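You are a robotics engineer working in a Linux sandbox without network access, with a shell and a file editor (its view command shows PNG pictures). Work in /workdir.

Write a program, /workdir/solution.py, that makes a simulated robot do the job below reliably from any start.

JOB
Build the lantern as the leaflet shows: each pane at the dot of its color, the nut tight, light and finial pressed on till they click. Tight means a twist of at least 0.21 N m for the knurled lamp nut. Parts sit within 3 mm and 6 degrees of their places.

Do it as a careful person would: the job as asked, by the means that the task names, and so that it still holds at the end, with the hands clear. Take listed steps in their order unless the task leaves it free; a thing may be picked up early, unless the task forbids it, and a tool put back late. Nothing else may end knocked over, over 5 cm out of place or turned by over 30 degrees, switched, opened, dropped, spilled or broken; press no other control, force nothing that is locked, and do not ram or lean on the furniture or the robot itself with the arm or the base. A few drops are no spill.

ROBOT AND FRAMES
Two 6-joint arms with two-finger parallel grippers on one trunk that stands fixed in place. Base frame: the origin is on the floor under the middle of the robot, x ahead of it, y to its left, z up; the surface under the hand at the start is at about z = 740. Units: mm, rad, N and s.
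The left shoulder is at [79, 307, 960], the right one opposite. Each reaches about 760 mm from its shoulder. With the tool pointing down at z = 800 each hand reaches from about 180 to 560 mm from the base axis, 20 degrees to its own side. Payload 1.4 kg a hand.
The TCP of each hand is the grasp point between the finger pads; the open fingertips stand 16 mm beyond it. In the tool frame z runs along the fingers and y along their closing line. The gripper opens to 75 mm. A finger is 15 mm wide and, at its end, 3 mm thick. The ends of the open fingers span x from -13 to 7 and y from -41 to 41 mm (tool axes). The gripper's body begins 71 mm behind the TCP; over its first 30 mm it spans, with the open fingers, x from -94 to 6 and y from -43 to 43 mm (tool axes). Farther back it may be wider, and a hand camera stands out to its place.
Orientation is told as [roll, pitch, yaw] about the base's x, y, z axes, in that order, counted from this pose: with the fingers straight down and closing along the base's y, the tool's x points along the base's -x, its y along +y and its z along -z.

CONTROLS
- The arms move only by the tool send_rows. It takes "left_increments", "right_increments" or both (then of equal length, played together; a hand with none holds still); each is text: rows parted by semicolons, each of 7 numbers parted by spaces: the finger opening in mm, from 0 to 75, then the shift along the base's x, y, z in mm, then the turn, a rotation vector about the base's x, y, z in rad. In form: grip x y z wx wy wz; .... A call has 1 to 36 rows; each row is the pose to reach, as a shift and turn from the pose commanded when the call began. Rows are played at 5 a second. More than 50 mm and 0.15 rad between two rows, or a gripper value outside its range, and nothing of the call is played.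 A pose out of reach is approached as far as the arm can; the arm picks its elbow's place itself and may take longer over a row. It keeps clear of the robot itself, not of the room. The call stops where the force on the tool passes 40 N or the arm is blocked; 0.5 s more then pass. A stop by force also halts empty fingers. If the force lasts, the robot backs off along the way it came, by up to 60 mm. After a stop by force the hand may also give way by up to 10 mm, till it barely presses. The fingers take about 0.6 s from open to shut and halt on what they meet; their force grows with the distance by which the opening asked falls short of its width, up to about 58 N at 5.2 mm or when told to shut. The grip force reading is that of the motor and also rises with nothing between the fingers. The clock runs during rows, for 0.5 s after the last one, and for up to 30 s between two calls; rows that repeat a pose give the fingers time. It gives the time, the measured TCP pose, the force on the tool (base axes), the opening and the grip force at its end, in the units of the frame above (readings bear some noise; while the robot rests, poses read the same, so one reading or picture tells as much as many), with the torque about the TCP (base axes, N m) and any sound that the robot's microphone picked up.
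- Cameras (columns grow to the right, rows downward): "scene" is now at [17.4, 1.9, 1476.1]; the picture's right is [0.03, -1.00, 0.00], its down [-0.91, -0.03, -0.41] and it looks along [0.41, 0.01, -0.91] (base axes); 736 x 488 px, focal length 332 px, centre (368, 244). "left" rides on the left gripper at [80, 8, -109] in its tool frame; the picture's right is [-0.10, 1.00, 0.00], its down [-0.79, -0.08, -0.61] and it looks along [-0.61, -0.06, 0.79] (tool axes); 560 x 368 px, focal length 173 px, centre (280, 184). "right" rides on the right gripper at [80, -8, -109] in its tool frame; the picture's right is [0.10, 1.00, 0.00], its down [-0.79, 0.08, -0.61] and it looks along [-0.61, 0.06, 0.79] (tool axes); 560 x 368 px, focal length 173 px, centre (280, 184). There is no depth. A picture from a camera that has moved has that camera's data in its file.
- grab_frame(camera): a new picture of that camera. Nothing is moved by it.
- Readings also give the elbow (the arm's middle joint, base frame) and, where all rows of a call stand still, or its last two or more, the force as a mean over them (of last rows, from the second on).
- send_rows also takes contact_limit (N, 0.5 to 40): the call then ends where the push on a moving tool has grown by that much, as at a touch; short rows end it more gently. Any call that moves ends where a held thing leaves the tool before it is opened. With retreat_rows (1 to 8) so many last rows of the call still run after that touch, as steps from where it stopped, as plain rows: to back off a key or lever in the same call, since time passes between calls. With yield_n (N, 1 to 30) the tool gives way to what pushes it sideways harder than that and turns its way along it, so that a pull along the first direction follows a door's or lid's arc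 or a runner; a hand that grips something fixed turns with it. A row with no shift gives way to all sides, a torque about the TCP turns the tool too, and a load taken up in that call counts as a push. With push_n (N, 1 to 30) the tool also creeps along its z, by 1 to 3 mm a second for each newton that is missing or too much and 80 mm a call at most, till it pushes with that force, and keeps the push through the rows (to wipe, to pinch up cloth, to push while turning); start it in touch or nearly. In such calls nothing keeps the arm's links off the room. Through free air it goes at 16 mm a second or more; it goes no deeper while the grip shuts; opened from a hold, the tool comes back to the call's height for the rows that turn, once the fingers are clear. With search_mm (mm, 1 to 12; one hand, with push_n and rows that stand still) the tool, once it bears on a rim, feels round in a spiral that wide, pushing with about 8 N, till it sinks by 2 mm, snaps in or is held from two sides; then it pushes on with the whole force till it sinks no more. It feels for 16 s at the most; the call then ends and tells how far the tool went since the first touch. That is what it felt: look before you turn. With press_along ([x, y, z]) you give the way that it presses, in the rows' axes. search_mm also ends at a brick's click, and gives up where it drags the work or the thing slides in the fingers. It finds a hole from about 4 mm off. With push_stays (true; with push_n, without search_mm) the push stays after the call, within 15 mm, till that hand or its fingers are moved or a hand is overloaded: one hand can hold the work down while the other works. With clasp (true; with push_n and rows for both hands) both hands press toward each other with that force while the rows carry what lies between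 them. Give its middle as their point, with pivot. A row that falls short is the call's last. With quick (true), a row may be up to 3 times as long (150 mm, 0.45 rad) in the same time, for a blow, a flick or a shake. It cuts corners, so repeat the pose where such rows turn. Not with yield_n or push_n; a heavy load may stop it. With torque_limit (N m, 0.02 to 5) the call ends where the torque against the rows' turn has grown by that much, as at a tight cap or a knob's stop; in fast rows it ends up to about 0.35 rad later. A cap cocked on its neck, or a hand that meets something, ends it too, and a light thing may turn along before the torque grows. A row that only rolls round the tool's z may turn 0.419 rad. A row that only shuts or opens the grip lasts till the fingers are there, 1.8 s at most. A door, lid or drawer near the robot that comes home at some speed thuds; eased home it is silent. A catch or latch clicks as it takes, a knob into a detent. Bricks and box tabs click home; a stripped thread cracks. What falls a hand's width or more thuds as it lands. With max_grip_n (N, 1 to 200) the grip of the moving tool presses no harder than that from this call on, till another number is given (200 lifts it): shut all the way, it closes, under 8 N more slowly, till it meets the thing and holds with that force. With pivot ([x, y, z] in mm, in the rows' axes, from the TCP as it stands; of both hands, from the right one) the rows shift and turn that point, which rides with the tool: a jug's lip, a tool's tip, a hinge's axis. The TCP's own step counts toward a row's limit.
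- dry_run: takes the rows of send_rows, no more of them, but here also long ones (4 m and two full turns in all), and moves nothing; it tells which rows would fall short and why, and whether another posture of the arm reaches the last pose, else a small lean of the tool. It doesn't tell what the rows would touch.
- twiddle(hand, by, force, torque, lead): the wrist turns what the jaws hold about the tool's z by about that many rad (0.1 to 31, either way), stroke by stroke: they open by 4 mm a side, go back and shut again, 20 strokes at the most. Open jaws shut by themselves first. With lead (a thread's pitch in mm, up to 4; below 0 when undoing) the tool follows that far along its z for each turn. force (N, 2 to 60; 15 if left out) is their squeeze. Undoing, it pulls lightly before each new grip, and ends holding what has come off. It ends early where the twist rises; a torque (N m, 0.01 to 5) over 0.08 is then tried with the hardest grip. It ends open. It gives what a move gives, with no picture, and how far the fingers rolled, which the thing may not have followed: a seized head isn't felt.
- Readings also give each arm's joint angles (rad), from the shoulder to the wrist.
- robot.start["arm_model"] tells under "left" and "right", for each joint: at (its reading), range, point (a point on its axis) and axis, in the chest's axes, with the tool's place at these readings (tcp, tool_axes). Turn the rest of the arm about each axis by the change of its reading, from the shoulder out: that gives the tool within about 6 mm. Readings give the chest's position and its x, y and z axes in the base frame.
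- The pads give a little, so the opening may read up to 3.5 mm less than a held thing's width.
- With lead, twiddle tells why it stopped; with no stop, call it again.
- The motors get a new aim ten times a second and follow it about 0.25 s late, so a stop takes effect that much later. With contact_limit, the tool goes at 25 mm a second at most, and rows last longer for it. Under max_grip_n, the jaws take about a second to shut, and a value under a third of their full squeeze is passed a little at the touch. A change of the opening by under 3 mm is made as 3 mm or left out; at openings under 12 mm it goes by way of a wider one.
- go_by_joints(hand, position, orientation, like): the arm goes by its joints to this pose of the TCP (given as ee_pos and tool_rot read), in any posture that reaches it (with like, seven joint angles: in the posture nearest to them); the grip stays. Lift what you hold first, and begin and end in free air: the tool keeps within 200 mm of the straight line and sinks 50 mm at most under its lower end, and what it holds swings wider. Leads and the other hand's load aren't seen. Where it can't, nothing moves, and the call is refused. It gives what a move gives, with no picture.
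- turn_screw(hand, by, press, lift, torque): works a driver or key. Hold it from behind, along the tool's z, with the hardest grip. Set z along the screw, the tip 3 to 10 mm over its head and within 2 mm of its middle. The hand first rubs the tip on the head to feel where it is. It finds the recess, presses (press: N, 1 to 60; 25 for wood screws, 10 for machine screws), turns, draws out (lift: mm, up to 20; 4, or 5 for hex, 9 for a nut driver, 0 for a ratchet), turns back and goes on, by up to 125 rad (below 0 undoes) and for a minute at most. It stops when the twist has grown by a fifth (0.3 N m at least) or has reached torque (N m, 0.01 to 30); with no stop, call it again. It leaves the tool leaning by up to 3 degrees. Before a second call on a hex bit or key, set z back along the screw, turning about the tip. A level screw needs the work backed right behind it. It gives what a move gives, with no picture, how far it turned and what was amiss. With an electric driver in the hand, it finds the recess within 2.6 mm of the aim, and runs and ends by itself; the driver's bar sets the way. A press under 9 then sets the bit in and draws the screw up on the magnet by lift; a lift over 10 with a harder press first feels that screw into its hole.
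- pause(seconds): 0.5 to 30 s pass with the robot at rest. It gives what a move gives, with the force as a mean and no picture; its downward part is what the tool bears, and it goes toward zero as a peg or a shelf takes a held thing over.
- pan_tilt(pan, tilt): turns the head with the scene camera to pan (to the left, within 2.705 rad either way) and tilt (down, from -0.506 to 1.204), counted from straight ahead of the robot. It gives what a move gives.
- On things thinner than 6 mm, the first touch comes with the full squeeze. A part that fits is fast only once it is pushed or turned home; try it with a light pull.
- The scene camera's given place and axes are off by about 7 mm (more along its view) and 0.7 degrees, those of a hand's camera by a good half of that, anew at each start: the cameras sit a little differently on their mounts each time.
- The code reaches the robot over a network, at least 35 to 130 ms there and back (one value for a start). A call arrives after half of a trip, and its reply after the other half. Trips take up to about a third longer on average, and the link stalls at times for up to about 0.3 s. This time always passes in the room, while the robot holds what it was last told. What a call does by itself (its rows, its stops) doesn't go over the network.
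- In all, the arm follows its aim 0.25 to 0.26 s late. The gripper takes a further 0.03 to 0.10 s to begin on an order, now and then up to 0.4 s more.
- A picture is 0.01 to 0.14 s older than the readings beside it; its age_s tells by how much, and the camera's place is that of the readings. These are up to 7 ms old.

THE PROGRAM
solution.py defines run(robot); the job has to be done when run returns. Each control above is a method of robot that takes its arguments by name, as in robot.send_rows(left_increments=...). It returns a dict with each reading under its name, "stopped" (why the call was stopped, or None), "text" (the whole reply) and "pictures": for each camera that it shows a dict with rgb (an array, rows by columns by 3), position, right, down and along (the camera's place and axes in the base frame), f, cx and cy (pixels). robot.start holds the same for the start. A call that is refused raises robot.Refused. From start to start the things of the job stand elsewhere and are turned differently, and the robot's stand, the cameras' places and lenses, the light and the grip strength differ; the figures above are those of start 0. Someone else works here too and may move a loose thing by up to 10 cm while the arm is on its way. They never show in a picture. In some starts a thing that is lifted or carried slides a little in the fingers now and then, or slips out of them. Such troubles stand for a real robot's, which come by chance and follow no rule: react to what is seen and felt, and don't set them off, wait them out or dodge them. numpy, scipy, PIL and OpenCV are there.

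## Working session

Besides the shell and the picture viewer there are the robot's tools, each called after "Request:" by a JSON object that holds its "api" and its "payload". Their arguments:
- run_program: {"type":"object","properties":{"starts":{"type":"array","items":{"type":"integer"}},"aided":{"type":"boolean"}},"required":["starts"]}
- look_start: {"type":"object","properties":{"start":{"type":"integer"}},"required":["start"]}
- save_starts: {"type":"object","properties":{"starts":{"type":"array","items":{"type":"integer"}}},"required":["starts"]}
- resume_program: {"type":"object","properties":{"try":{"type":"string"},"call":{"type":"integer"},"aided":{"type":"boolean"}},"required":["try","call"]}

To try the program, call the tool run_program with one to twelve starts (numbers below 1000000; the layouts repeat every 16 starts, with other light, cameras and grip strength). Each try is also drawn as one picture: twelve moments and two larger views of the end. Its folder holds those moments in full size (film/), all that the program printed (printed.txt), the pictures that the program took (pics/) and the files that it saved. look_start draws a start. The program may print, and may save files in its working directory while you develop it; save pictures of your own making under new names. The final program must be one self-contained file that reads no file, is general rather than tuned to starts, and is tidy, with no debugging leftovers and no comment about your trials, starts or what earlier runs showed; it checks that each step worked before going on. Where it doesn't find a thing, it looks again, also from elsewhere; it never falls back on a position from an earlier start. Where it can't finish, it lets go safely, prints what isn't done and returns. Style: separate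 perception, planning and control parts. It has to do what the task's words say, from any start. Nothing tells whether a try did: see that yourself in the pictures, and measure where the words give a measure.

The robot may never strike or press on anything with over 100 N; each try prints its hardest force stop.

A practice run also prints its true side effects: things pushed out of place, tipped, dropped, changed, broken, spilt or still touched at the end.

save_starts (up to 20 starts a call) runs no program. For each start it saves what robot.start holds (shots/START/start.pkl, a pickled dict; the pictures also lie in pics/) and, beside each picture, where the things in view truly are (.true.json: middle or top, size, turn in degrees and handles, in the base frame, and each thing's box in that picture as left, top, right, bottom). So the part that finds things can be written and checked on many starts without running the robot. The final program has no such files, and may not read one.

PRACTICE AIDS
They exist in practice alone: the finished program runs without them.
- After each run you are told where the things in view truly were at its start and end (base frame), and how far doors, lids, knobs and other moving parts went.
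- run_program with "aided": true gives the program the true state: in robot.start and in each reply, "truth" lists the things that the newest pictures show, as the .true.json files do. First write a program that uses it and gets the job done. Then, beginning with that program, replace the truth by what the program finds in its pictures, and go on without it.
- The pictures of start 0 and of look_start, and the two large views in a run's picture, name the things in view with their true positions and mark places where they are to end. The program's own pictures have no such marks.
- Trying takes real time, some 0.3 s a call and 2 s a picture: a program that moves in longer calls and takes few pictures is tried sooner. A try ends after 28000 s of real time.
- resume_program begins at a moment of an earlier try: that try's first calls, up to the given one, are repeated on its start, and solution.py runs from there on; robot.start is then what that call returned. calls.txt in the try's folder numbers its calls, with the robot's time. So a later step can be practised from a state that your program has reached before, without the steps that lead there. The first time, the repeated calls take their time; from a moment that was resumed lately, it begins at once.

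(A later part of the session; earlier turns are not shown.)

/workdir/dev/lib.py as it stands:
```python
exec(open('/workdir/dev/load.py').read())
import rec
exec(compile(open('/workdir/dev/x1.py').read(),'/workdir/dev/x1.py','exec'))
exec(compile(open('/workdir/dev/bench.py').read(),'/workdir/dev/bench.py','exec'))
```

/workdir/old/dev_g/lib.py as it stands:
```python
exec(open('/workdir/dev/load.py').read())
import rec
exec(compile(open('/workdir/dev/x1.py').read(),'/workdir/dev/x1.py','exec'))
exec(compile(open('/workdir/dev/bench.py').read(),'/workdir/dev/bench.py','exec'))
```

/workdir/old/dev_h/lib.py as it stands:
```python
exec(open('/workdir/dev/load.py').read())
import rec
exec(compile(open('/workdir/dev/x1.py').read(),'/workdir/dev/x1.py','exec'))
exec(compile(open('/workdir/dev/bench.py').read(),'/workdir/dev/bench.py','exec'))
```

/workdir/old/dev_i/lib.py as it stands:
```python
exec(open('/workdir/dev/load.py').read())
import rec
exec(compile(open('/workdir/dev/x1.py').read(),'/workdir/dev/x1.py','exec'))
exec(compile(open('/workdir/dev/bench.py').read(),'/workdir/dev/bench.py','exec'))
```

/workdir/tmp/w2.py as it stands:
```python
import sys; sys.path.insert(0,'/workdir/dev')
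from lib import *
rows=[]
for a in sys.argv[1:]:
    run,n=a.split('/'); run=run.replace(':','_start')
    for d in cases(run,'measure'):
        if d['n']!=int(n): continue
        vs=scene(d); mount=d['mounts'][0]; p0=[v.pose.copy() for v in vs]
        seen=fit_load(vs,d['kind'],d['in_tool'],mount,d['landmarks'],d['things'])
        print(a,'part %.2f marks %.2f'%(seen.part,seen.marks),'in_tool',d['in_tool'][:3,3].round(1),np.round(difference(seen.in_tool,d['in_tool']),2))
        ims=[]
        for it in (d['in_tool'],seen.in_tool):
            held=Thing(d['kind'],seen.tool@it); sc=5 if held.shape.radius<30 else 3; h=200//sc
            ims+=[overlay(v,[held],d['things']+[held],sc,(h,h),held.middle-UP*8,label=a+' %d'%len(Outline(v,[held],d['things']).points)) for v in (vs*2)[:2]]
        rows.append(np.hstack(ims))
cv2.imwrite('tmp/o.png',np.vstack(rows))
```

```bash
cd /workdir; cat dev/p4_parts.py; cat dev/p3_vision.py
```

```text
# =============================================================================
# The kit. A part's origin is on its axis, on the face it rests on; the base's is on its top.
# =============================================================================

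TABLE = 740.0
BASE_TOP = TABLE + 24
NUT_SEAT, THREAD_START, THREAD_TOP, ROD_TIP = 128.0, 133.5, 139.0, 167.5
PITCH = 1.0
POST_RING, DOT_RING = 68.0, 72.0
POST_HEIGHT, TENON, PIN = 96.0, 16.0, 8.5
PANE_WIDTH, PANE_HEIGHT = 57.0, 95.0


def rectangle(half_x, half_y):
    return np.array([(half_x, half_y), (-half_x, half_y), (-half_x, -half_y), (half_x, -half_y)])


def ring_shape(profile, bore, spacing=3.0):
    shape = Shape().lathe(profile, spacing)
    return shape.circle((0, 0, 0), bore, spacing).circle((0, 0, profile[-1][1]), bore, spacing)


def base_shape():
    shape = Shape().prism(regular_polygon(95, 6, 30 * DEG), -22, 0, 6)
    for k in range(6):
        corner = (30 + 60 * k) * DEG
        shape.loop(at_height(regular_polygon(8.25, 3, corner + math.pi, heading(corner) * POST_RING), 0))
        shape.circle(heading(60 * k * DEG) * DOT_RING, 6.4)
    shape.lathe([(4.7, 0), (4.7, THREAD_TOP - 1)], 5, rounded=True)
    return shape.lathe([(2.8, THREAD_TOP - 1), (2.8, ROD_TIP)], 2.5, rounded=True).circle((0, 0, ROD_TIP), 2.8)


def post_shape():
    """A hexagonal bar with a groove in every other face (one faces x), a pin and a tenon."""
    shape = Shape()
    half = np.array([(5.05, 2.65), (9.53, 2.65), (9.53, 5.5)])
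    thirds = [rotation(UP * k * 120 * DEG)[:2, :2] for k in range(3)]
    wing = np.vstack([half, (half * (1, -1))[::-1] @ thirds[1].T])
    outline = np.vstack([wing @ third.T for third in thirds])
    for third in thirds:
        shape.prism(wing @ third.T, 0, POST_HEIGHT)
    shape.prism(outline[[0, 5, 6, 11, 12, 17]], 0, POST_HEIGHT)
    shape.loop(at_height(outline, 0), 1.7).loop(at_height(outline, POST_HEIGHT), 1.7)
    for k, corner in enumerate(outline):
        if k % 6 not in (0, 5):
            shape.line((*corner, 0), (*corner, POST_HEIGHT), 7)
    shape.lathe([(3, POST_HEIGHT), (3, POST_HEIGHT + 2.5), (1, POST_HEIGHT + PIN)], 1.7, rounded=True)
    shape.prism(regular_polygon(8.4, 3, math.pi), 3 - TENON, 0, 1.7)
    tip = at_height(regular_polygon(6.0, 3, math.pi), -TENON)
    return shape.loop(tip, 1.7).solid(np.vstack([tip, at_height(regular_polygon(8.4, 3, math.pi), 3 - TENON)]))


def roof_shape():
    shape = Shape().prism(regular_polygon(88, 6), 0, 7.5, 6).lathe([(22, 7.5), (22, 22)])
    for centre in regular_polygon(POST_RING, 6):
        shape.circle((*centre, 0), 3.8).circle((*centre, 7.5), 3.8)
    return shape.circle((0, 0, 0), 5.2).circle((0, 0, 22), 5.2)


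def finial_shape():
    shape = Shape().lathe([(8, 0), (8, 9)], 1.5).circle((0, 0, 0), 3.0, 1.5)
    return shape.lathe([(8, 9), (5, 12.3), (9, 17.8), (9, 22.4), (1.8, 30.3)], 1.5, rounded=True)


def leaflet_shape():
    """A card that leans back on its prop; its face looks toward -x."""
    face = np.array([(0, -210, 0), (0, 210, 0), (150, 210, 257), (150, -210, 257)], float)
    return Shape().solid(np.vstack([face, face[:2] + (160, 0, 0)]))


SHAPES = {
    "base": base_shape(),
    "light": ring_shape([(24.7, 0), (24.7, 15), (13.8, 15), (13.8, 21.7)], 5.1),
    "tube": ring_shape([(19, 0), (19, 60)], 15.5),
    "post": post_shape(),
    "pane": Shape().prism(rectangle(PANE_WIDTH / 2, 2), 0, PANE_HEIGHT, 3),
    "roof": roof_shape(),
    "cap": ring_shape([(19.8, 0), (19.8, 4.9), (14.9, 9.6)], 5.1),
    "nut": ring_shape([(13.7, 0), (13.7, 10.8)], 5.1, 2.0),
    "bead": ring_shape([(9.1, 0), (11.8, 2.8), (11.8, 14.8), (9.0, 18)], 3.1, 2.0),
    "finial": finial_shape(),
    "post rack": Shape().prism(rectangle(69, 44), 0, 24, 5),
    "pane rack": Shape().prism(rectangle(39.6, 104.6), 0, 24, 5),
    "leaflet": leaflet_shape(),
    "stand": Shape().box((-200, -420, 600), (154, 420, 860)),
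    "unseen": Shape().box((160, -800, TABLE), (900, 800, BASE_TOP + ROD_TIP)),
}

# What stands in the racks, how deep, and where.
RACKS = {
    "post rack": ("post", TENON + 1, [upright((x, y, 23.3), 120 * DEG) for x in (-48, 0, 48) for y in (-24, 24)]),
    "pane rack": ("pane", 18.0, [upright((0, y, 6)) for y in np.linspace(-85, 85, 6)]),
}


def lying(height, lift=0.0):
    """A part on its side, its own z along x and its own x downward."""
    return frame((0, 0, height), (0, math.pi / 2 - lift, 0))


# For each kind its colour, and the ways it rests on the table: a pose, and the turn after which that looks the same.
LOOKS = {
    "base": ("warm", [(frame(UP * (BASE_TOP - TABLE)), 60)]),
    "roof": ("warm", [(np.eye(4), 60)]),
    "post rack": ("warm", [(np.eye(4), 360)]),
    "pane rack": ("vivid", [(np.eye(4), 180)]),
    "light": ("pale", [(np.eye(4), 0)]),
    "tube": ("pale", [(np.eye(4), 0), (lying(19), 180)]),
    "cap": ("warm", [(np.eye(4), 0)]),
    "nut": ("warm", [(np.eye(4), 0)]),
    "bead": ("teal", [(np.eye(4), 0), (lying(12), 180)]),
    "finial": ("warm", [(lying(8, 3 * DEG), 360), (np.eye(4), 0)]),
    "post": ("warm", [(lying(9.5), 360), (lying(9.5) @ upright((0, 0, 0), math.pi), 360)]),
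    "pane": ("vivid", [(lying(2) @ upright((0, 0, 0), math.pi / 2), 180)]),
}

# How a part is held: width and height of the grip, how far the fingertips reach beyond it, the tilt of the
# tool that suits it best, the squeeze (N), the number of turns about its axis that map it on itself,
# and whether it has to be pressed on till it clicks.
Handling = collections.namedtuple("Handling", "width height beyond tilt squeeze turns clicks")
HANDLING = {
    "light": Handling(49.0, 16.0, 6.0, 55, 58, 24, True),
    "tube": Handling(38.0, 50.0, 6.0, 60, 15, 24, False),
    "post": Handling(19.0, 68.0, 6.0, 35, 58, 3, False),
    "pane": Handling(4.0, 76.0, 6.0, 35, 58, 2, False),
    "roof": Handling(44.0, 17.5, 6.0, 30, 58, 6, False),
    "cap": Handling(40.0, 8.5, 6.0, 20, 58, 24, False),
    "nut": Handling(27.5, 10.5, 6.0, 20, 58, 24, False),
    "bead": Handling(24.0, 11.5, 6.0, 20, 58, 24, False),
    "finial": Handling(18.0, 19.0, 4.5, 55, 58, 24, True),
}

# The grips that differ by more than their tilt: heading about the part's axis (degrees), shift, width, cost and skew.
Way = collections.namedtuple("Way", "yaw shift width cost skew", defaults=(0, (0, 0, 0), None, 0.0, 0))
WAYS = {"light": [Way(shift=(-2.5, 0, 0))],
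        "post": [Way(30), Way(90), Way(0, width=22, cost=3), Way(60, width=22, cost=3)],
        "pane": [Way(), Way(shift=(10, 0, 5), cost=0.3), Way(shift=(17, 0, 9), cost=0.9)]
        + [Way(90, (0, y, 10), PANE_WIDTH, cost=8) for y in (-6.4, 6.4)],
        "roof": [Way(0), Way(20), Way(40)]}

# Grips that only serve to bring a lying part out of a corner.
ROUGH_WAYS = {"finial": [Way(shift=(0, 0, -14), width=16)] + [Way(skew=skew, cost=1) for skew in (-35, -18, 18, 35)]
              + [Way(shift=(0, 0, -4), width=30, cost=2, skew=90)],
              "post": [Way(yaw, (0, 0, z), skew=skew) for yaw in (30, 90) for z in (-55, 15) for skew in (-20, 0, 20)],
              "bead": [Way(skew=-25), Way(skew=25), Way(shift=(0, 0, -3.5), width=18, skew=90)],
              "tube": [Way(shift=(0, 0, -40)), Way(shift=(0, 0, -20), width=60, skew=90)]}


class Thing:
    """A part or a fixture, where it is believed to be, and the place in a fixture that it fills."""

    def __init__(self, kind, pose, shape=None):
        self.kind, self.pose = kind, pose
        self.shape = shape or SHAPES[kind]
        self.place, self.seated, self.presses = None, False, 0
        self.dot = None
        self.sure, self.hints = True, []

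    @property
    def middle(self):
        return apply(self.pose, self.shape.middle)

    @property
    def carrier(self):
        return self.place.carrier if self.place else None


# Where the way into a place narrows: the height above the seat, how well the part has to be centred there,
# and whether it can be felt in (a tall part in a soft wrist only skids away).
Gate = collections.namedtuple("Gate", "height tolerance feel", defaults=(True,))


class Place:
    """Where a part can go: a pose in a fixture or on the table, and the gates above it, highest first.

    Below the height safe the part is guided all the way, and only has to be pushed or let go.
    Seen less than slack above its seat it is home; the higher in the stack, the less exactly that is known.
    """

    def __init__(self, kind, local, gates=(), carrier=None, dot=None):
        self.kind, self.local, self.gates, self.carrier, self.dot = kind, local, gates, carrier, dot
        self.entry = gates[0].height if gates else 0.0
        self.safe = min(gates[-1].height - 3, 43.0 if kind == "light" else 25.0) if gates else 0.0
        self.slack = 2.4 + 0.008 * local[2, 3]
        self.tip = -UP * TENON * (kind == "post")

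    @property
    def pose(self):
        return self.carrier.pose @ self.local if self.carrier else self.local

    def hitches(self, lowest, highest):
        """The shifts from the seat at which a part may come to rest: on its way down, or askew on the last gate."""
        aside = np.arange(-2, 2.1, 0.25) * self.gates[0].tolerance
        return np.vstack([np.outer(np.arange(lowest - 1, highest, 0.5), UP),
                          [(x, y, self.gates[-1].height) for x in aside for y in aside if aside[-1] > 4] or UP * 0])


def as_delivered(kind):
    """A thing of this kind, with what stands in it."""
    group = [Thing(kind, np.eye(4))]
    content, depth, poses = RACKS.get(kind, (None, 0.0, []))
    for pose in poses:
        group.append(Thing(content, pose))
        group[-1].place = Place(content, pose, [Gate(depth, 0.7, content == "post")], group[0])
    return group


def leaflet_steps(base):
    """The steps of the leaflet; each is a list of places, to be filled in any order."""
    def on_rod(kind, height, *gates, yaw=0.0):
        return [Place(kind, upright(UP * height, yaw), [Gate(top - height, *rest) for top, *rest in gates], base)]

    sides = np.arange(6) * 60 * DEG
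    posts = [Place("post", upright(heading(a) * POST_RING, a), [Gate(TENON, 0.7)], base) for a in sides + 30 * DEG]
    panes = [Place("pane", upright(heading(a) * POST_RING * math.cos(30 * DEG), a + 90 * DEG),
                   [Gate(POST_HEIGHT, 0.7, False)], base, dot) for dot, a in enumerate(sides)]
    over_thread = (ROD_TIP, 1.5), (THREAD_TOP, 0.8)
    return [on_rod("light", 0.0, *over_thread), on_rod("tube", 16.0, (ROD_TIP, 6.0), (22.0, 0.9, False)), posts, panes,
            on_rod("roof", POST_HEIGHT, *over_thread, (POST_HEIGHT + PIN, 1.2), yaw=30 * DEG),
            on_rod("cap", 118.0, *over_thread), on_rod("nut", THREAD_START, *over_thread),
            on_rod("bead", THREAD_TOP, (ROD_TIP, 0.5)), on_rod("finial", 157.0, (ROD_TIP, 0.5))]


# =============================================================================
# Perception, part 1: pictures, and fitting shapes to their edges.
# =============================================================================

def recent(method):
    """A property that is kept for the last few objects asked."""
    return property(functools.lru_cache(maxsize=3)(method))


class View:
    """A picture, with its lens and the best known pose of its camera (right, down, along)."""

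    OPPONENT = np.array([[0.3, 0.55, 0.15], [0.75, -0.75, 0.0], [0.3, 0.3, -0.6]], np.float32)

    def __init__(self, picture):
        self.rgb = np.asarray(picture["rgb"])
        self.focal = float(picture["f"])
        self.centre = np.array([picture["cx"], picture["cy"]]) - 0.5
        axes = np.column_stack([picture["right"], picture["down"], picture["along"]])
        self.pose = frame(picture["position"], nearest_rotation(axes))
        self.size = np.array(self.rgb.shape[1::-1])
        self.blockers = []
        self.angles = self.tool = None

    @recent
    def image(self):
        """Brightness and two opponent colours, scaled so that edges are as steep in dim or soft pictures as in others."""
        image = cv2.GaussianBlur(self.rgb.astype(np.float32) @ self.OPPONENT.T, (0, 0), 0.5)
        fine, coarse = (np.hypot(*np.gradient(layer)) for layer in (image[..., 0], cv2.GaussianBlur(image[..., 0], (0, 0), 1.5)))
        steep = coarse >= np.percentile(coarse, 98)
        softness = 1.5 / math.sqrt(np.clip((fine[steep].sum() / (coarse[steep].sum() + 1)) ** 2 - 1, 0.6, 2.25))
        return image * np.float32(120.0 * softness / max(np.percentile(self.rgb[::4, ::4, 1], 70), 20.0))

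    def pixels(self, local):
        return local[..., :2] / np.maximum(local[..., 2:], 1.0) * self.focal + self.centre

    def project(self, points):
        return self.pixels(apply(inverse(self.pose), points))

    def rays(self, pixels):
        slope = (np.asarray(pixels, float) - self.centre) / self.focal
        return np.concatenate([slope, np.ones_like(slope[..., :1])], axis=-1) @ self.pose[:3, :3].T

    def on_plane(self, pixels, z):
        rays = self.rays(pixels)
        return self.pose[:3, 3] + rays * (z - self.pose[2, 3]) / np.minimum(rays[..., 2:], -1e-3)

    def inside(self, pixels, border=3):
        return np.all((pixels > border) & (pixels < self.size - 1 - border), axis=-1)

    @staticmethod
    def sample(image, pixels):
        count = pixels.size // 2
        grid = np.resize(pixels.astype(np.float32), (count // 256 + 1, 256, 2))
        values = cv2.remap(image, grid, None, cv2.INTER_LINEAR, borderMode=cv2.BORDER_REPLICATE)
        return values.reshape((-1,) + image.shape[2:])[:count].reshape(pixels.shape[:-1] + image.shape[2:])

    def blocked(self, local):
        """Which points (camera axes) are out of the picture or behind the robot's own hands."""
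        hidden = ~self.inside(self.pixels(local)) | (local[:, 2] < 15)
        for shape, in_camera, margin in self.blockers:
            back = inverse(in_camera)
            hidden |= shape.hides(apply(back, local), back[:3, 3], margin)
        return hidden

    def normals(self, local, tangents):
        along = tangents[..., :2] * local[..., 2:] - local[..., :2] * tangents[..., 2:]
        return unit(along[..., ::-1] * [-1, 1])

    def find_edges(self, pixels, normals, reach):
        """Offsets along the normals to the likeliest edges, and how clear each is (0 to 1)."""
        steps = np.arange(-math.ceil(reach * 2) - 2, math.ceil(reach * 2) + 3) * 0.5
        across = pixels[:, None] + normals[:, None] * steps[:, None]
        side = (normals[:, ::-1] * [0.7, -0.7])[:, None]
        profile = sum(self.sample(self.image, across + side * k) for k in (-1, 0, 1)) / 3
        slope = np.linalg.norm(profile[:, 2:] - profile[:, :-2], axis=2)
        before, here, after = slope[:, :-2], slope[:, 1:-1], slope[:, 2:]
        offsets = steps[2:-2] + 0.25 * (before - after) / np.minimum(before + after - 2 * here, -1e-3)
        clarity = np.where((here >= before) & (here > after), here ** 2 / (here ** 2 + 10.0 ** 2), 0)
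        best = np.argmax(clarity * here ** 0.25 * np.exp(-(steps[2:-2] / reach) ** 2), axis=1)
        rows = np.arange(len(pixels))
        return np.clip(offsets[rows, best], -reach - 1, reach + 1), clarity[rows, best]

    @recent
    def colours(self):
        return Colours(self)

    @recent
    def strength(self):
        """How clear an edge is at each pixel, times the cosine and the sine of twice its direction."""
        gx = cv2.Sobel(self.image, cv2.CV_32F, 1, 0, scale=1 / 8)
        gy = cv2.Sobel(self.image, cv2.CV_32F, 0, 1, scale=1 / 8)
        ones = np.ones(3, np.float32)
        xx, yy, xy = (gx * gx) @ ones, (gy * gy) @ ones, (gx * gy) @ ones
        scale = 1 / (xx + yy + 7.0 ** 2)
        cosine, sine = (cv2.GaussianBlur(part * scale, (0, 0), 0.8) for part in (xx - yy, 2 * xy))
        return np.dstack([cosine, sine])

    def match(self, points, tangents, in_camera):
        """Mean edge strength under the given edge points, for each of many poses (n x 4 x 4)."""
        axes = in_camera[:, :3, :3].transpose(0, 2, 1)
        local = points @ axes + in_camera[:, None, :3, 3]
        normals = self.normals(local, tangents @ axes)
        pixels = np.clip(np.rint(self.pixels(local)).astype(int), 0, self.size - 1)
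        (cosine, sine), (x, y) = np.moveaxis(self.strength[pixels[..., 1], pixels[..., 0]], -1, 0), np.moveaxis(normals, -1, 0)
        return (cosine * (x * x - y * y) + sine * 2 * x * y).mean(axis=1)


def hidden_by(things, points, eye, margin=0.8):
    """Which points lie behind these things, as seen from eye."""
    hidden = np.zeros(len(points), bool)
    rays, distances = unit(points - eye), np.linalg.norm(points - eye, axis=1)
    for thing in things:
        line, radius = thing.middle - eye, thing.shape.radius + margin
        along = rays @ line
        near = ~hidden & (line @ line - along ** 2 < radius ** 2) & (along - radius < distances) & (along > -radius)
        if near.any():
            back = inverse(thing.pose)
            hidden[near] = thing.shape.hides(apply(back, points[near]), apply(back, eye), margin)
    return hidden


def visible_edges(group, things, eye, hidden=lambda points: np.zeros(len(points), bool)):
    """Points and tangents (base frame) along those edges of the group that show from eye."""
    found = []
    for thing in group:
        points, tangents = thing.shape.edges_from(apply(inverse(thing.pose), eye))
        edges = np.c_[apply(thing.pose, points), tangents @ thing.pose[:3, :3].T]
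        edges = edges[~hidden(edges[:, :3])]
        found.append(edges[~hidden_by([other for other in things if other is not thing], edges[:, :3], eye)])
    return np.hsplit(np.vstack(found), 2)


class Outline:
    """The edges of a group of things that a view should show."""

    def __init__(self, view, group, things=()):
        self.view, back = view, inverse(view.pose)
        self.points, self.tangents = visible_edges(group, things, view.pose[:3, 3],
                                                   lambda points: view.blocked(apply(back, points)))

    def scores(self, to_camera, most=140):
        """How well the edges show, summed, for each of many maps from the base frame to the camera's."""
        if not len(self.points):
            return np.zeros(len(to_camera))
        chosen = np.linspace(0, len(self.points) - 1, min(most, len(self.points))).astype(int)
        return len(self.points) * np.concatenate([self.view.match(self.points[chosen], self.tangents[chosen], part)
                                                  for part in np.array_split(to_camera, len(to_camera) // 500 + 1)])


class Fit:
    """The outcome of fit_edges: parameters, their covariance, and per outline its points and hits."""

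    def __init__(self, values, covariance, hits, counts):
        self.values, self.covariance = values, covariance
        self.hits, self.counts = np.array(hits), np.array(counts)

    def quality(self, which=slice(None), prior=3):
        """The share of the expected edges that show, over the chosen outlines."""
        return float(np.sum(self.hits[which]) / (np.sum(self.counts[which]) + prior))


def fit_edges(outlines, to_cameras, spread, start=None, reaches=(2.5, 1.8, 1.3, 1.2)):
    """Adjust parameters till the outlines lie on edges in the pictures.

    to_cameras(values) gives for each outline the map from its points to its camera's axes;
    spread is the prior standard deviation of each parameter about zero.
    """
    spread = np.asarray(spread, float)
    values = np.zeros(len(spread)) if start is None else np.array(start, float)
    pixel_noise = 0.6
    for reach in reaches:
        found = []
        for outline, to_camera in zip(outlines, to_cameras(values)):
            view, local = outline.view, apply(to_camera, outline.points)
            pixels, normals = view.pixels(local), view.normals(local, outline.tangents @ to_camera[:3, :3].T)
            offsets, clarity = view.find_edges(pixels, normals, reach) if len(local) else ([], [])
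            found.append((normals, (pixels * normals).sum(axis=1) + offsets, clarity))

        def misses(trial):
            return np.concatenate([
                (outline.view.pixels(apply(to_camera, outline.points)) * normals).sum(axis=1) - lines
                for outline, (normals, lines, _), to_camera in zip(outlines, found, to_cameras(trial))])

        clarity = np.concatenate([entry[2] for entry in found])
        miss = misses(values)
        slopes = np.column_stack([(misses(values + step) - miss) / 1e-3 for step in np.diag(spread * 1e-3)])
        scaled = values / spread
        for width in (0.5 * reach, 0.35 * reach, 0.3 * reach):
            weights = clarity / (1 + (miss / width) ** 2) ** 2 / pixel_noise ** 2
            information = slopes.T @ (slopes * weights[:, None]) + np.eye(len(spread))
            step = -np.linalg.solve(information, slopes.T @ (weights * miss) + scaled)
            scaled, miss = scaled + step, miss + slopes @ step
        values = scaled * spread
    counts = [len(outline.points) for outline in outlines]
    hits = [part.sum() for part in np.split(clarity * (np.abs(miss) < 0.7), np.cumsum(counts)[:-1])]
    return Fit(values, np.linalg.inv(information) * np.outer(spread, spread), hits, counts)
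```

```bash
cd /workdir; cp -r dev old/dev_j; cat dev/tr.sh; cat tmp/c1.py; cat tmp/c3.py; dev/tr.sh 039_start111 'settle' 190 | tail -70
```

```text
#!/bin/bash
# tr.sh run [pattern-to-exclude] [width]
f=$(ls -d /workdir/runs/$1/trace.txt /workdir/mruns/$1/trace.txt 2>/dev/null)
[ -z "$f" ] && f=$(ls -d /workdir/runs/$1*/trace.txt /workdir/mruns/$1*/trace.txt 2>/dev/null)
sed 's/  */ /g; s/\[ /\[/g; s/ \]/\]/g' $f | grep -vE "${2:-^$}" | cut -c1-${3:-170}
import sys; sys.path.insert(0,'/workdir/dev')
from lib import *
kinds=sys.argv[1].split(',')
for run in sys.argv[2:]:
    it=None; out=[]; last=None
    for d in cases(run,'measure'):
        if d['kind'] not in kinds: continue
        if d['kind']!=last or d['n']-ln>25: it=d['in_tool']; first=it; out.append('\n  %s %s tilt %d:'%(run,d['kind'],math.acos(-inverse(it)[2,2])/DEG))
        last=d['kind']; ln=d['n']
        vs=scene(d); s=fit_load(vs,d['kind'],it,d['mounts'][0],d['landmarks'],d['things'])
        if s.part>np.clip(.58*s.marks,.3,.41): it=s.in_tool
        e=(s.in_tool-first)[:3,3]; out.append('%d(%.0f,%.0f|%.2f)'%(d['n'],e[0],e[2],s.part))
    print(' '.join(out),end='')
print()
import sys; sys.path.insert(0,'/workdir/dev')
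src=open('/workdir/dev/p5_see.py').read()
from lib import *
import lib
src=src.replace("        return Sighting(grasp, cam","        print('   cand',difference(grasp,in_tool).round(2)[[0,2,4]],'q %.2f'%fit.quality(slice(count)),fit.hits[:count].round(0),fit.counts[:count])\n        return Sighting(grasp, cam")
exec(src,lib.__dict__)
for a in sys.argv[1:]:
    run,n=a.split('/'); run=run.replace(':','_start')
    for d in cases(run,'measure'):
        if d['n']!=int(n): continue
        print(a); lib.fit_load(scene(d),d['kind'],d['in_tool'],d['mounts'][0],d['landmarks'],d['things'])
[522] align 28 [-1.51 2.22 22.66] [-0.68 -0.69 0.]
[529] measure 0.63 0.64 slid [-0.03 0.14 -0.] dG [0.12 0.06 -0.12 -0. 0. 0.] drift [0.54 1.62 0.52]
[529] align 28 [0.01 0.23 1.02] [-0.01 -0.06 -0.]
[530] sank 24 [-0.06 -0.55 24.84] F [0.9 0.6 2.6] T [0.08 0.06 -0.02] gap 22.6/58 
[531] sank -2 [0.21 -0.58 -0.12] F [2.2 0.1 6.9] T [0.05 -0.05 -0.01] gap 22.6/58 
[531] at [0.21 -0.58 -0.12]
[535] seat bead 2 0.72 [-0.01 -0.31 -0.63 0. 0. 0.]
[535] checkpoint
[535] go [('right', 2, 12)]
[537] search finial [0.71, 0.35, 0.1] [371.57 -300.52 748.]
[537] MOVE carry finial right 3.47 tilt 50.0 from [371.57 -300.52 748.] to [410.04 -44.81 921.] clock 1048.4
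[537] go [('right', 2, 27)]
[539] aim finial 0.7 [98] [1.46 -3.43 -1.46 0. 0. 0.01]
[541] aim finial 0.66 [89] [2.94 0.12 0.13 0. 0. -0.]
[543] shut [0.05 -0.65 1.35] F [-4.2 1.1 9.8] T [0.07 0.06 -0.03] gap 16.0/58 
[544] go [('left', 1, 6), ('right', 2, 34)]
[547] measure 0.6 0.61 slid [0.54 -0.29 -0.] dG [1.84 0.19 -5.01 -0. -0.02 -0.] drift [-0.02 -0.67 -0.1]
[547] align 10 [0.81 -4.76 27.16] [-1.27 -0.23 0.3]
[555] measure 0.46 0.63 slid [0.08 -0.09 0.] dG [-9.85 -0.32 -4.36 -0. 0.01 0.] drift [0.29 -1. -0.25]
[555] align 10 [2.53 -9.37 -5.63] [0.61 0.06 -0.11]
[561] measure 0.56 0.6 slid [0.05 -0.06 0.] dG [-7.99 -0.15 -3.6 -0. 0. 0.] drift [0.19 -1. -0.09]
[561] align 10 [1.37 -7.68 -3.52] [-0.13 -0.17 -0.02]
[568] measure 0.44 0.59 slid [-0.15 0.17 -0.] dG [-6.73 -0.77 -1.84 -0. 0.01 0.01] drift [0.13 -1.26 -0.32]
[568] align 10 [0.77 -5.53 -4.38] [0.32 0.24 -0.25]
[574] measure 0.49 0.6 slid [0.18 -0.13 -0.] dG [1.58 -0.72 -6.96 -0. 0. 0.] drift [0.01 -1.17 -0.7]
[574] align 10 [-0.21 -4.02 5.37] [0.26 -0.13 -0.33]
[577] measure 0.39 0.57 slid [-0.18 -0.16 0.] dG [-1.2 -1.14 -2.83 -0.01 0. 0.01] drift [0.15 -0.98 -0.33]
[577] at [0.31 -2.68 16.67]
[577] blocked 1 Gate(height=10.5, tolerance=0.5, feel=True)
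[578] align 10 [1.82 -2.38 5.64] [0.2 -0.09 -0.8]
[584] measure 0.56 0.53 slid [0.23 0.11 -0.] dG [-2.41 0.07 0.31 -0. -0. -0.] drift [0.22 -1.01 -0.43]
[584] align 10 [-0. -1.63 -1.7] [-0.2 -0.29 0.04]
[592] measure 0.42 0.57 slid [-0.19 -0.11 -0.] dG [-0.79 -0.4 -1.23 -0.01 -0. 0.] drift [0.19 -0.93 -0.25]
[592] align 10 [-0.09 -1.14 2.63] [0.06 0. -0.28]
[600] measure 0.49 0.55 slid [0.29 0.16 0.] dG [-4.15 1.16 -0.96 0.01 -0.14 -0.01] drift [0.01 -1.33 -0.32]
[600] align 10 [0.97 -3.56 -3.84] [-7.57 -2.34 0.87]
[605] measure 0.42 0.59 slid [0. 0.11 0.] dG [-9.300e-01 -1.010e+00 -1.256e+01 -1.000e-02 -2.700e-01 1.000e-02] drift [0.03 -1.48 -0.74]
[605] align 10 [1.76 -10.9 5.02] [-15.15 -3.89 -0.42]
[609] measure 0.25 0.58 slid [0.11 -0.02 -0.] dG [8.85 0.77 -7.65 0.01 -0. -0.] drift [-0.24 -1.46 -1.04]
[609] TROUBLE the finial has shifted in the hand
[609] checkpoint
[610] go [('left', 1, 14), ('right', 1, 20)]
[611] TROUBLE there is no free way for the right arm
[611] checkpoint
[612] go [('right', 1, 3)]
[613] TROUBLE there is no free way for the right arm
[613] checkpoint
[614] go [('right', 1, 3)]
[615] TROUBLE there is no free way for the right arm
[615] checkpoint
[616] go [('right', 1, 3)]
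[617] TROUBLE there is no free way for the right arm
[617] checkpoint
[618] go [('right', 1, 3)]
[619] TROUBLE there is no free way for the right arm
[619] checkpoint
[619] Traceback (most recent call last):
 File "solution.py", line 2742, in run
 try: job.prepare(); job.build()
 ~~~~~~~~~^^
 File "solution.py", line 2549, in build
 self.persist(self.fill, places, count)
 ~~~~~~~~~~~~^^^^^^^^^^^^^^^^^^^^^^^^^^
 File "solution.py", line 2565, in persist
 raise Trouble("too many troubles at one step")
lib.Trouble: too many troubles at one step

[620] go [('right', 1, 3)]
[623] go [('right', 1, 11)]
[624] END 1213.2
```

```bash
cd /workdir; python tmp/w2.py 039:111/547 039:111/555 039:111/561 039:111/584; python tmp/c3.py 039:111/547 039:111/555 039:111/561; for r in runs/039_start*; do grep -h "MOVE.*finial" $r/trace.txt | cut -c1-140 | sed "s|^|$r |"; done
```

```text
039:111/547 part 0.60 marks 0.61 in_tool [-14.5   0.   25.1] [ 1.84  0.19 -5.01 -0.   -0.02 -0.  ]
039:111/555 part 0.46 marks 0.63 in_tool [-12.7   0.2  20. ] [-9.85 -0.32 -4.36 -0.    0.01  0.  ]
039:111/561 part 0.56 marks 0.60 in_tool [-22.5  -0.1  15.7] [-7.99 -0.15 -3.6  -0.    0.    0.  ]
039:111/584 part 0.56 marks 0.53 in_tool [-36.8  -2.9   0.5] [-2.41  0.07  0.31 -0.   -0.   -0.  ]
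039:111/547
   cand [ 3.07 -3.64  0.  ] q 0.48 [16. 32.] [43 54]
   cand [ 1.94 -4.8  -0.01] q 0.57 [20. 34.] [42 49]
   cand [ 2.73 -3.92  0.01] q 0.51 [18. 31.] [44 51]
   cand [ 0.48 -7.09 -0.19] q 0.54 [18. 28.] [42 38]
   cand [ 1.84 -5.01 -0.02] q 0.60 [21. 33.] [42 44]
   cand [ 4.03 -7.64 -0.01] q 0.31 [22.  6.] [46 41]
   cand [ 1.71 -4.83 -0.02] q 0.59 [20. 37.] [40 54]
   cand [ 4.3  -8.09 -0.01] q 0.29 [23.  6.] [51 45]
   cand [-1.73 -0.55 -0.01] q 0.24 [16. 10.] [41 62]
   cand [  6.65 -11.39  -0.  ] q 0.32 [21. 14.] [55 52]
039:111/555
   cand [ 0.02  0.52 -0.  ] q 0.46 [14. 27.] [44 44]
   cand [ 0.02  0.52 -0.  ] q 0.46 [14. 27.] [44 44]
   cand [-10.05  -4.45   0.01] q 0.51 [21. 17.] [38 34]
   cand [ 0.02  0.52 -0.  ] q 0.46 [14. 27.] [44 44]
   cand [-9.85 -4.36  0.01] q 0.46 [19. 17.] [41 34]
   cand [-9.01 -5.45  0.01] q 0.40 [21.  8.] [42 29]
   cand [-10.97  -3.12   0.01] q 0.36 [18. 12.] [39 41]
   cand [-7.26 -8.12  0.01] q 0.29 [16.  6.] [41 34]
   cand [-13.56  -0.26   0.01] q 0.36 [17. 14.] [39 45]
   cand [ -4.85 -10.95   0.01] q 0.38 [17. 12.] [41 32]
039:111/561
   cand [-3.33 -1.37  0.  ] q 0.27 [ 4. 17.] [43 31]
   cand [-7.62 -3.45  0.  ] q 0.56 [25. 15.] [41 28]
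   cand [-7.79 -3.56 -0.  ] q 0.53 [24. 14.] [42 27]
   cand [-7.62 -3.45  0.  ] q 0.56 [25. 15.] [41 28]
   cand [-7.99 -3.6   0.  ] q 0.56 [26. 14.] [42 27]
   cand [-5.68 -5.77 -0.01] q 0.40 [22.  8.] [42 30]
   cand [-9.71 -1.96 -0.  ] q 0.44 [25. 10.] [39 38]
   cand [-4.04 -7.17 -0.  ] q 0.40 [27.  5.] [42 33]
   cand [-11.09  -0.45  -0.  ] q 0.42 [27.  8.] [38 43]
   cand [-1.58 -9.79  0.  ] q 0.50 [27. 12.] [42 33]
runs/039_start101 [632] MOVE carry finial right 0.84 tilt 55.0 from [ 267.19 -284.33  748.  ] to [417.68   3.03 921.  ]  clock 1137.1
runs/039_start102 [621] MOVE carry finial right 1.69 tilt 85.0 from [ 290.45 -253.01  748.  ] to [422.26   4.61 921.  ]  clock 1114.5
runs/039_start102 [649] MOVE press_home finial right 2.69 tilt 20.0 from [422.65   6.26 921.  ] to [422.65   6.26 921.  ]  clock 1158.3
runs/039_start103 [577] MOVE carry finial right 0.89 tilt 55.0 from [ 284.27 -242.66  748.  ] to [429.86  17.1  921.  ]  clock 1088.3
runs/039_start103 [621] MOVE carry finial right 6.15 tilt 85.0 from [ 282.79 -400.04  748.  ] to [ 350.7 -210.7  748. ] stage clock 1168.9
runs/039_start103 [637] MOVE carry finial right 0.92 tilt 55.0 from [ 346.76 -203.18  748.  ] to [430.79  18.69 921.  ]  clock 1201.8
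runs/039_start104 [782] MOVE carry finial right 4.79 tilt 55.0 from [ 343.82 -301.45  748.  ] to [407.51  58.75 921.  ]  clock 1371.8
runs/039_start105 [633] MOVE carry finial right 1.1 tilt 65.0 from [ 307.91 -427.47  748.  ] to [427.5  -38.65 921.  ]  clock 1189.0
runs/039_start105 [668] MOVE carry finial right 1.27 tilt 60.0 from [274.03 -88.04 748.  ] to [428.14 -37.18 921.  ]  clock 1261.5
runs/039_start106 [594] MOVE carry finial right 6.13 tilt 85.0 from [ 273.29 -360.12  748.  ] to [ 330.7 -329.3  748. ] stage clock 1119.3
runs/039_start106 [610] MOVE carry finial right 0.99 tilt 55.0 from [ 325.25 -327.73  748.  ] to [375.18 -90.8  921.  ]  clock 1156.0
runs/039_start106 [643] MOVE carry finial right 0.97 tilt 55.0 from [ 340.11 -221.67  748.  ] to [375.06 -89.28 921.  ]  clock 1229.7
runs/039_start106 [685] MOVE carry finial right 1.0 tilt 55.0 from [ 341.26 -223.27  748.  ] to [376.32 -89.98 921.  ]  clock 1313.7
runs/039_start106 [720] MOVE carry finial right 1.19 tilt 55.0 from [ 340.75 -222.47  748.  ] to [376.14 -87.32 921.  ]  clock 1381.0
runs/039_start106 [741] MOVE carry finial right 0.84 tilt 55.0 from [ 199.26 -395.36  748.  ] to [361.78 -91.1  921.  ]  clock 1426.8
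runs/039_start106 [775] MOVE carry finial right 2.28 tilt 75.0 from [205.58 -51.88 748.  ] to [363.28 -91.48 921.  ]  clock 1499.7
runs/039_start106 [848] MOVE press_home finial right 2.42 tilt 15.0 from [363.7  -87.04 921.  ] to [363.7  -87.04 921.  ]  clock 1613.8
runs/039_start107 [640] MOVE carry finial right 4.87 tilt 45.0 from [ 429.11 -257.54  748.  ] to [471.43 112.96 921.  ]  clock 1173.0
runs/039_start108 [563] MOVE carry finial right 4.71 tilt 81.82 from [ 225.47 -351.37  748.  ] to [ 229.3 -209.3  748. ] stage clock 1054.2
runs/039_start108 [576] MOVE carry finial right 0.72 tilt 55.0 from [ 220.83 -212.9   748.  ] to [420.47 -90.04 921.  ]  clock 1082.7
runs/039_start109 [555] MOVE carry finial right 2.01 tilt 85.0 from [ 263.4  -226.81  748.  ] to [356.18 110.53 921.  ]  clock 1074.7
runs/039_start110 [578] MOVE carry finial right 1.26 tilt 65.0 from [ 453.29 -198.44  748.  ] to [428.96  73.16 921.  ]  clock 1125.1
runs/039_start110 [605] MOVE carry finial left 2.92 tilt 55.0 from [382.27 -87.88 748.  ] to [430.52  73.15 921.  ]  clock 1184.4
runs/039_start110 [639] MOVE carry finial left 1.03 tilt 55.0 from [304.95 168.29 748.  ] to [430.5   73.42 921.  ]  clock 1258.8
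runs/039_start110 [667] MOVE press_home finial left 2.73 tilt 20.0 from [430.96  71.68 921.  ] to [430.96  71.68 921.  ]  clock 1306.4
runs/039_start111 [537] MOVE carry finial right 3.47 tilt 50.0 from [ 371.57 -300.52  748.  ] to [410.04 -44.81 921.  ]  clock 1048.4
runs/039_start112 [618] MOVE carry finial right 3.34 tilt 100.0 from [ 211.99 -325.07  748.  ] to [ 280.   -335.13  748.  ] stage clock 1150.9
runs/039_start112 [635] MOVE carry finial right 0.7 tilt 55.0 from [ 271.88 -336.4   748.  ] to [377.82  12.46 921.  ]  clock 1186.5
runs/039_start112 [680] MOVE carry finial right 2.24 tilt 50.0 from [258.38 -84.33 748.  ] to [377.93  14.13 921.  ]  clock 1278.4
runs/039_start112 [716] MOVE press_home finial left 2.59 tilt 20.0 from [378.93  14.09 921.  ] to [378.93  14.09 921.  ]  clock 1338.0
```

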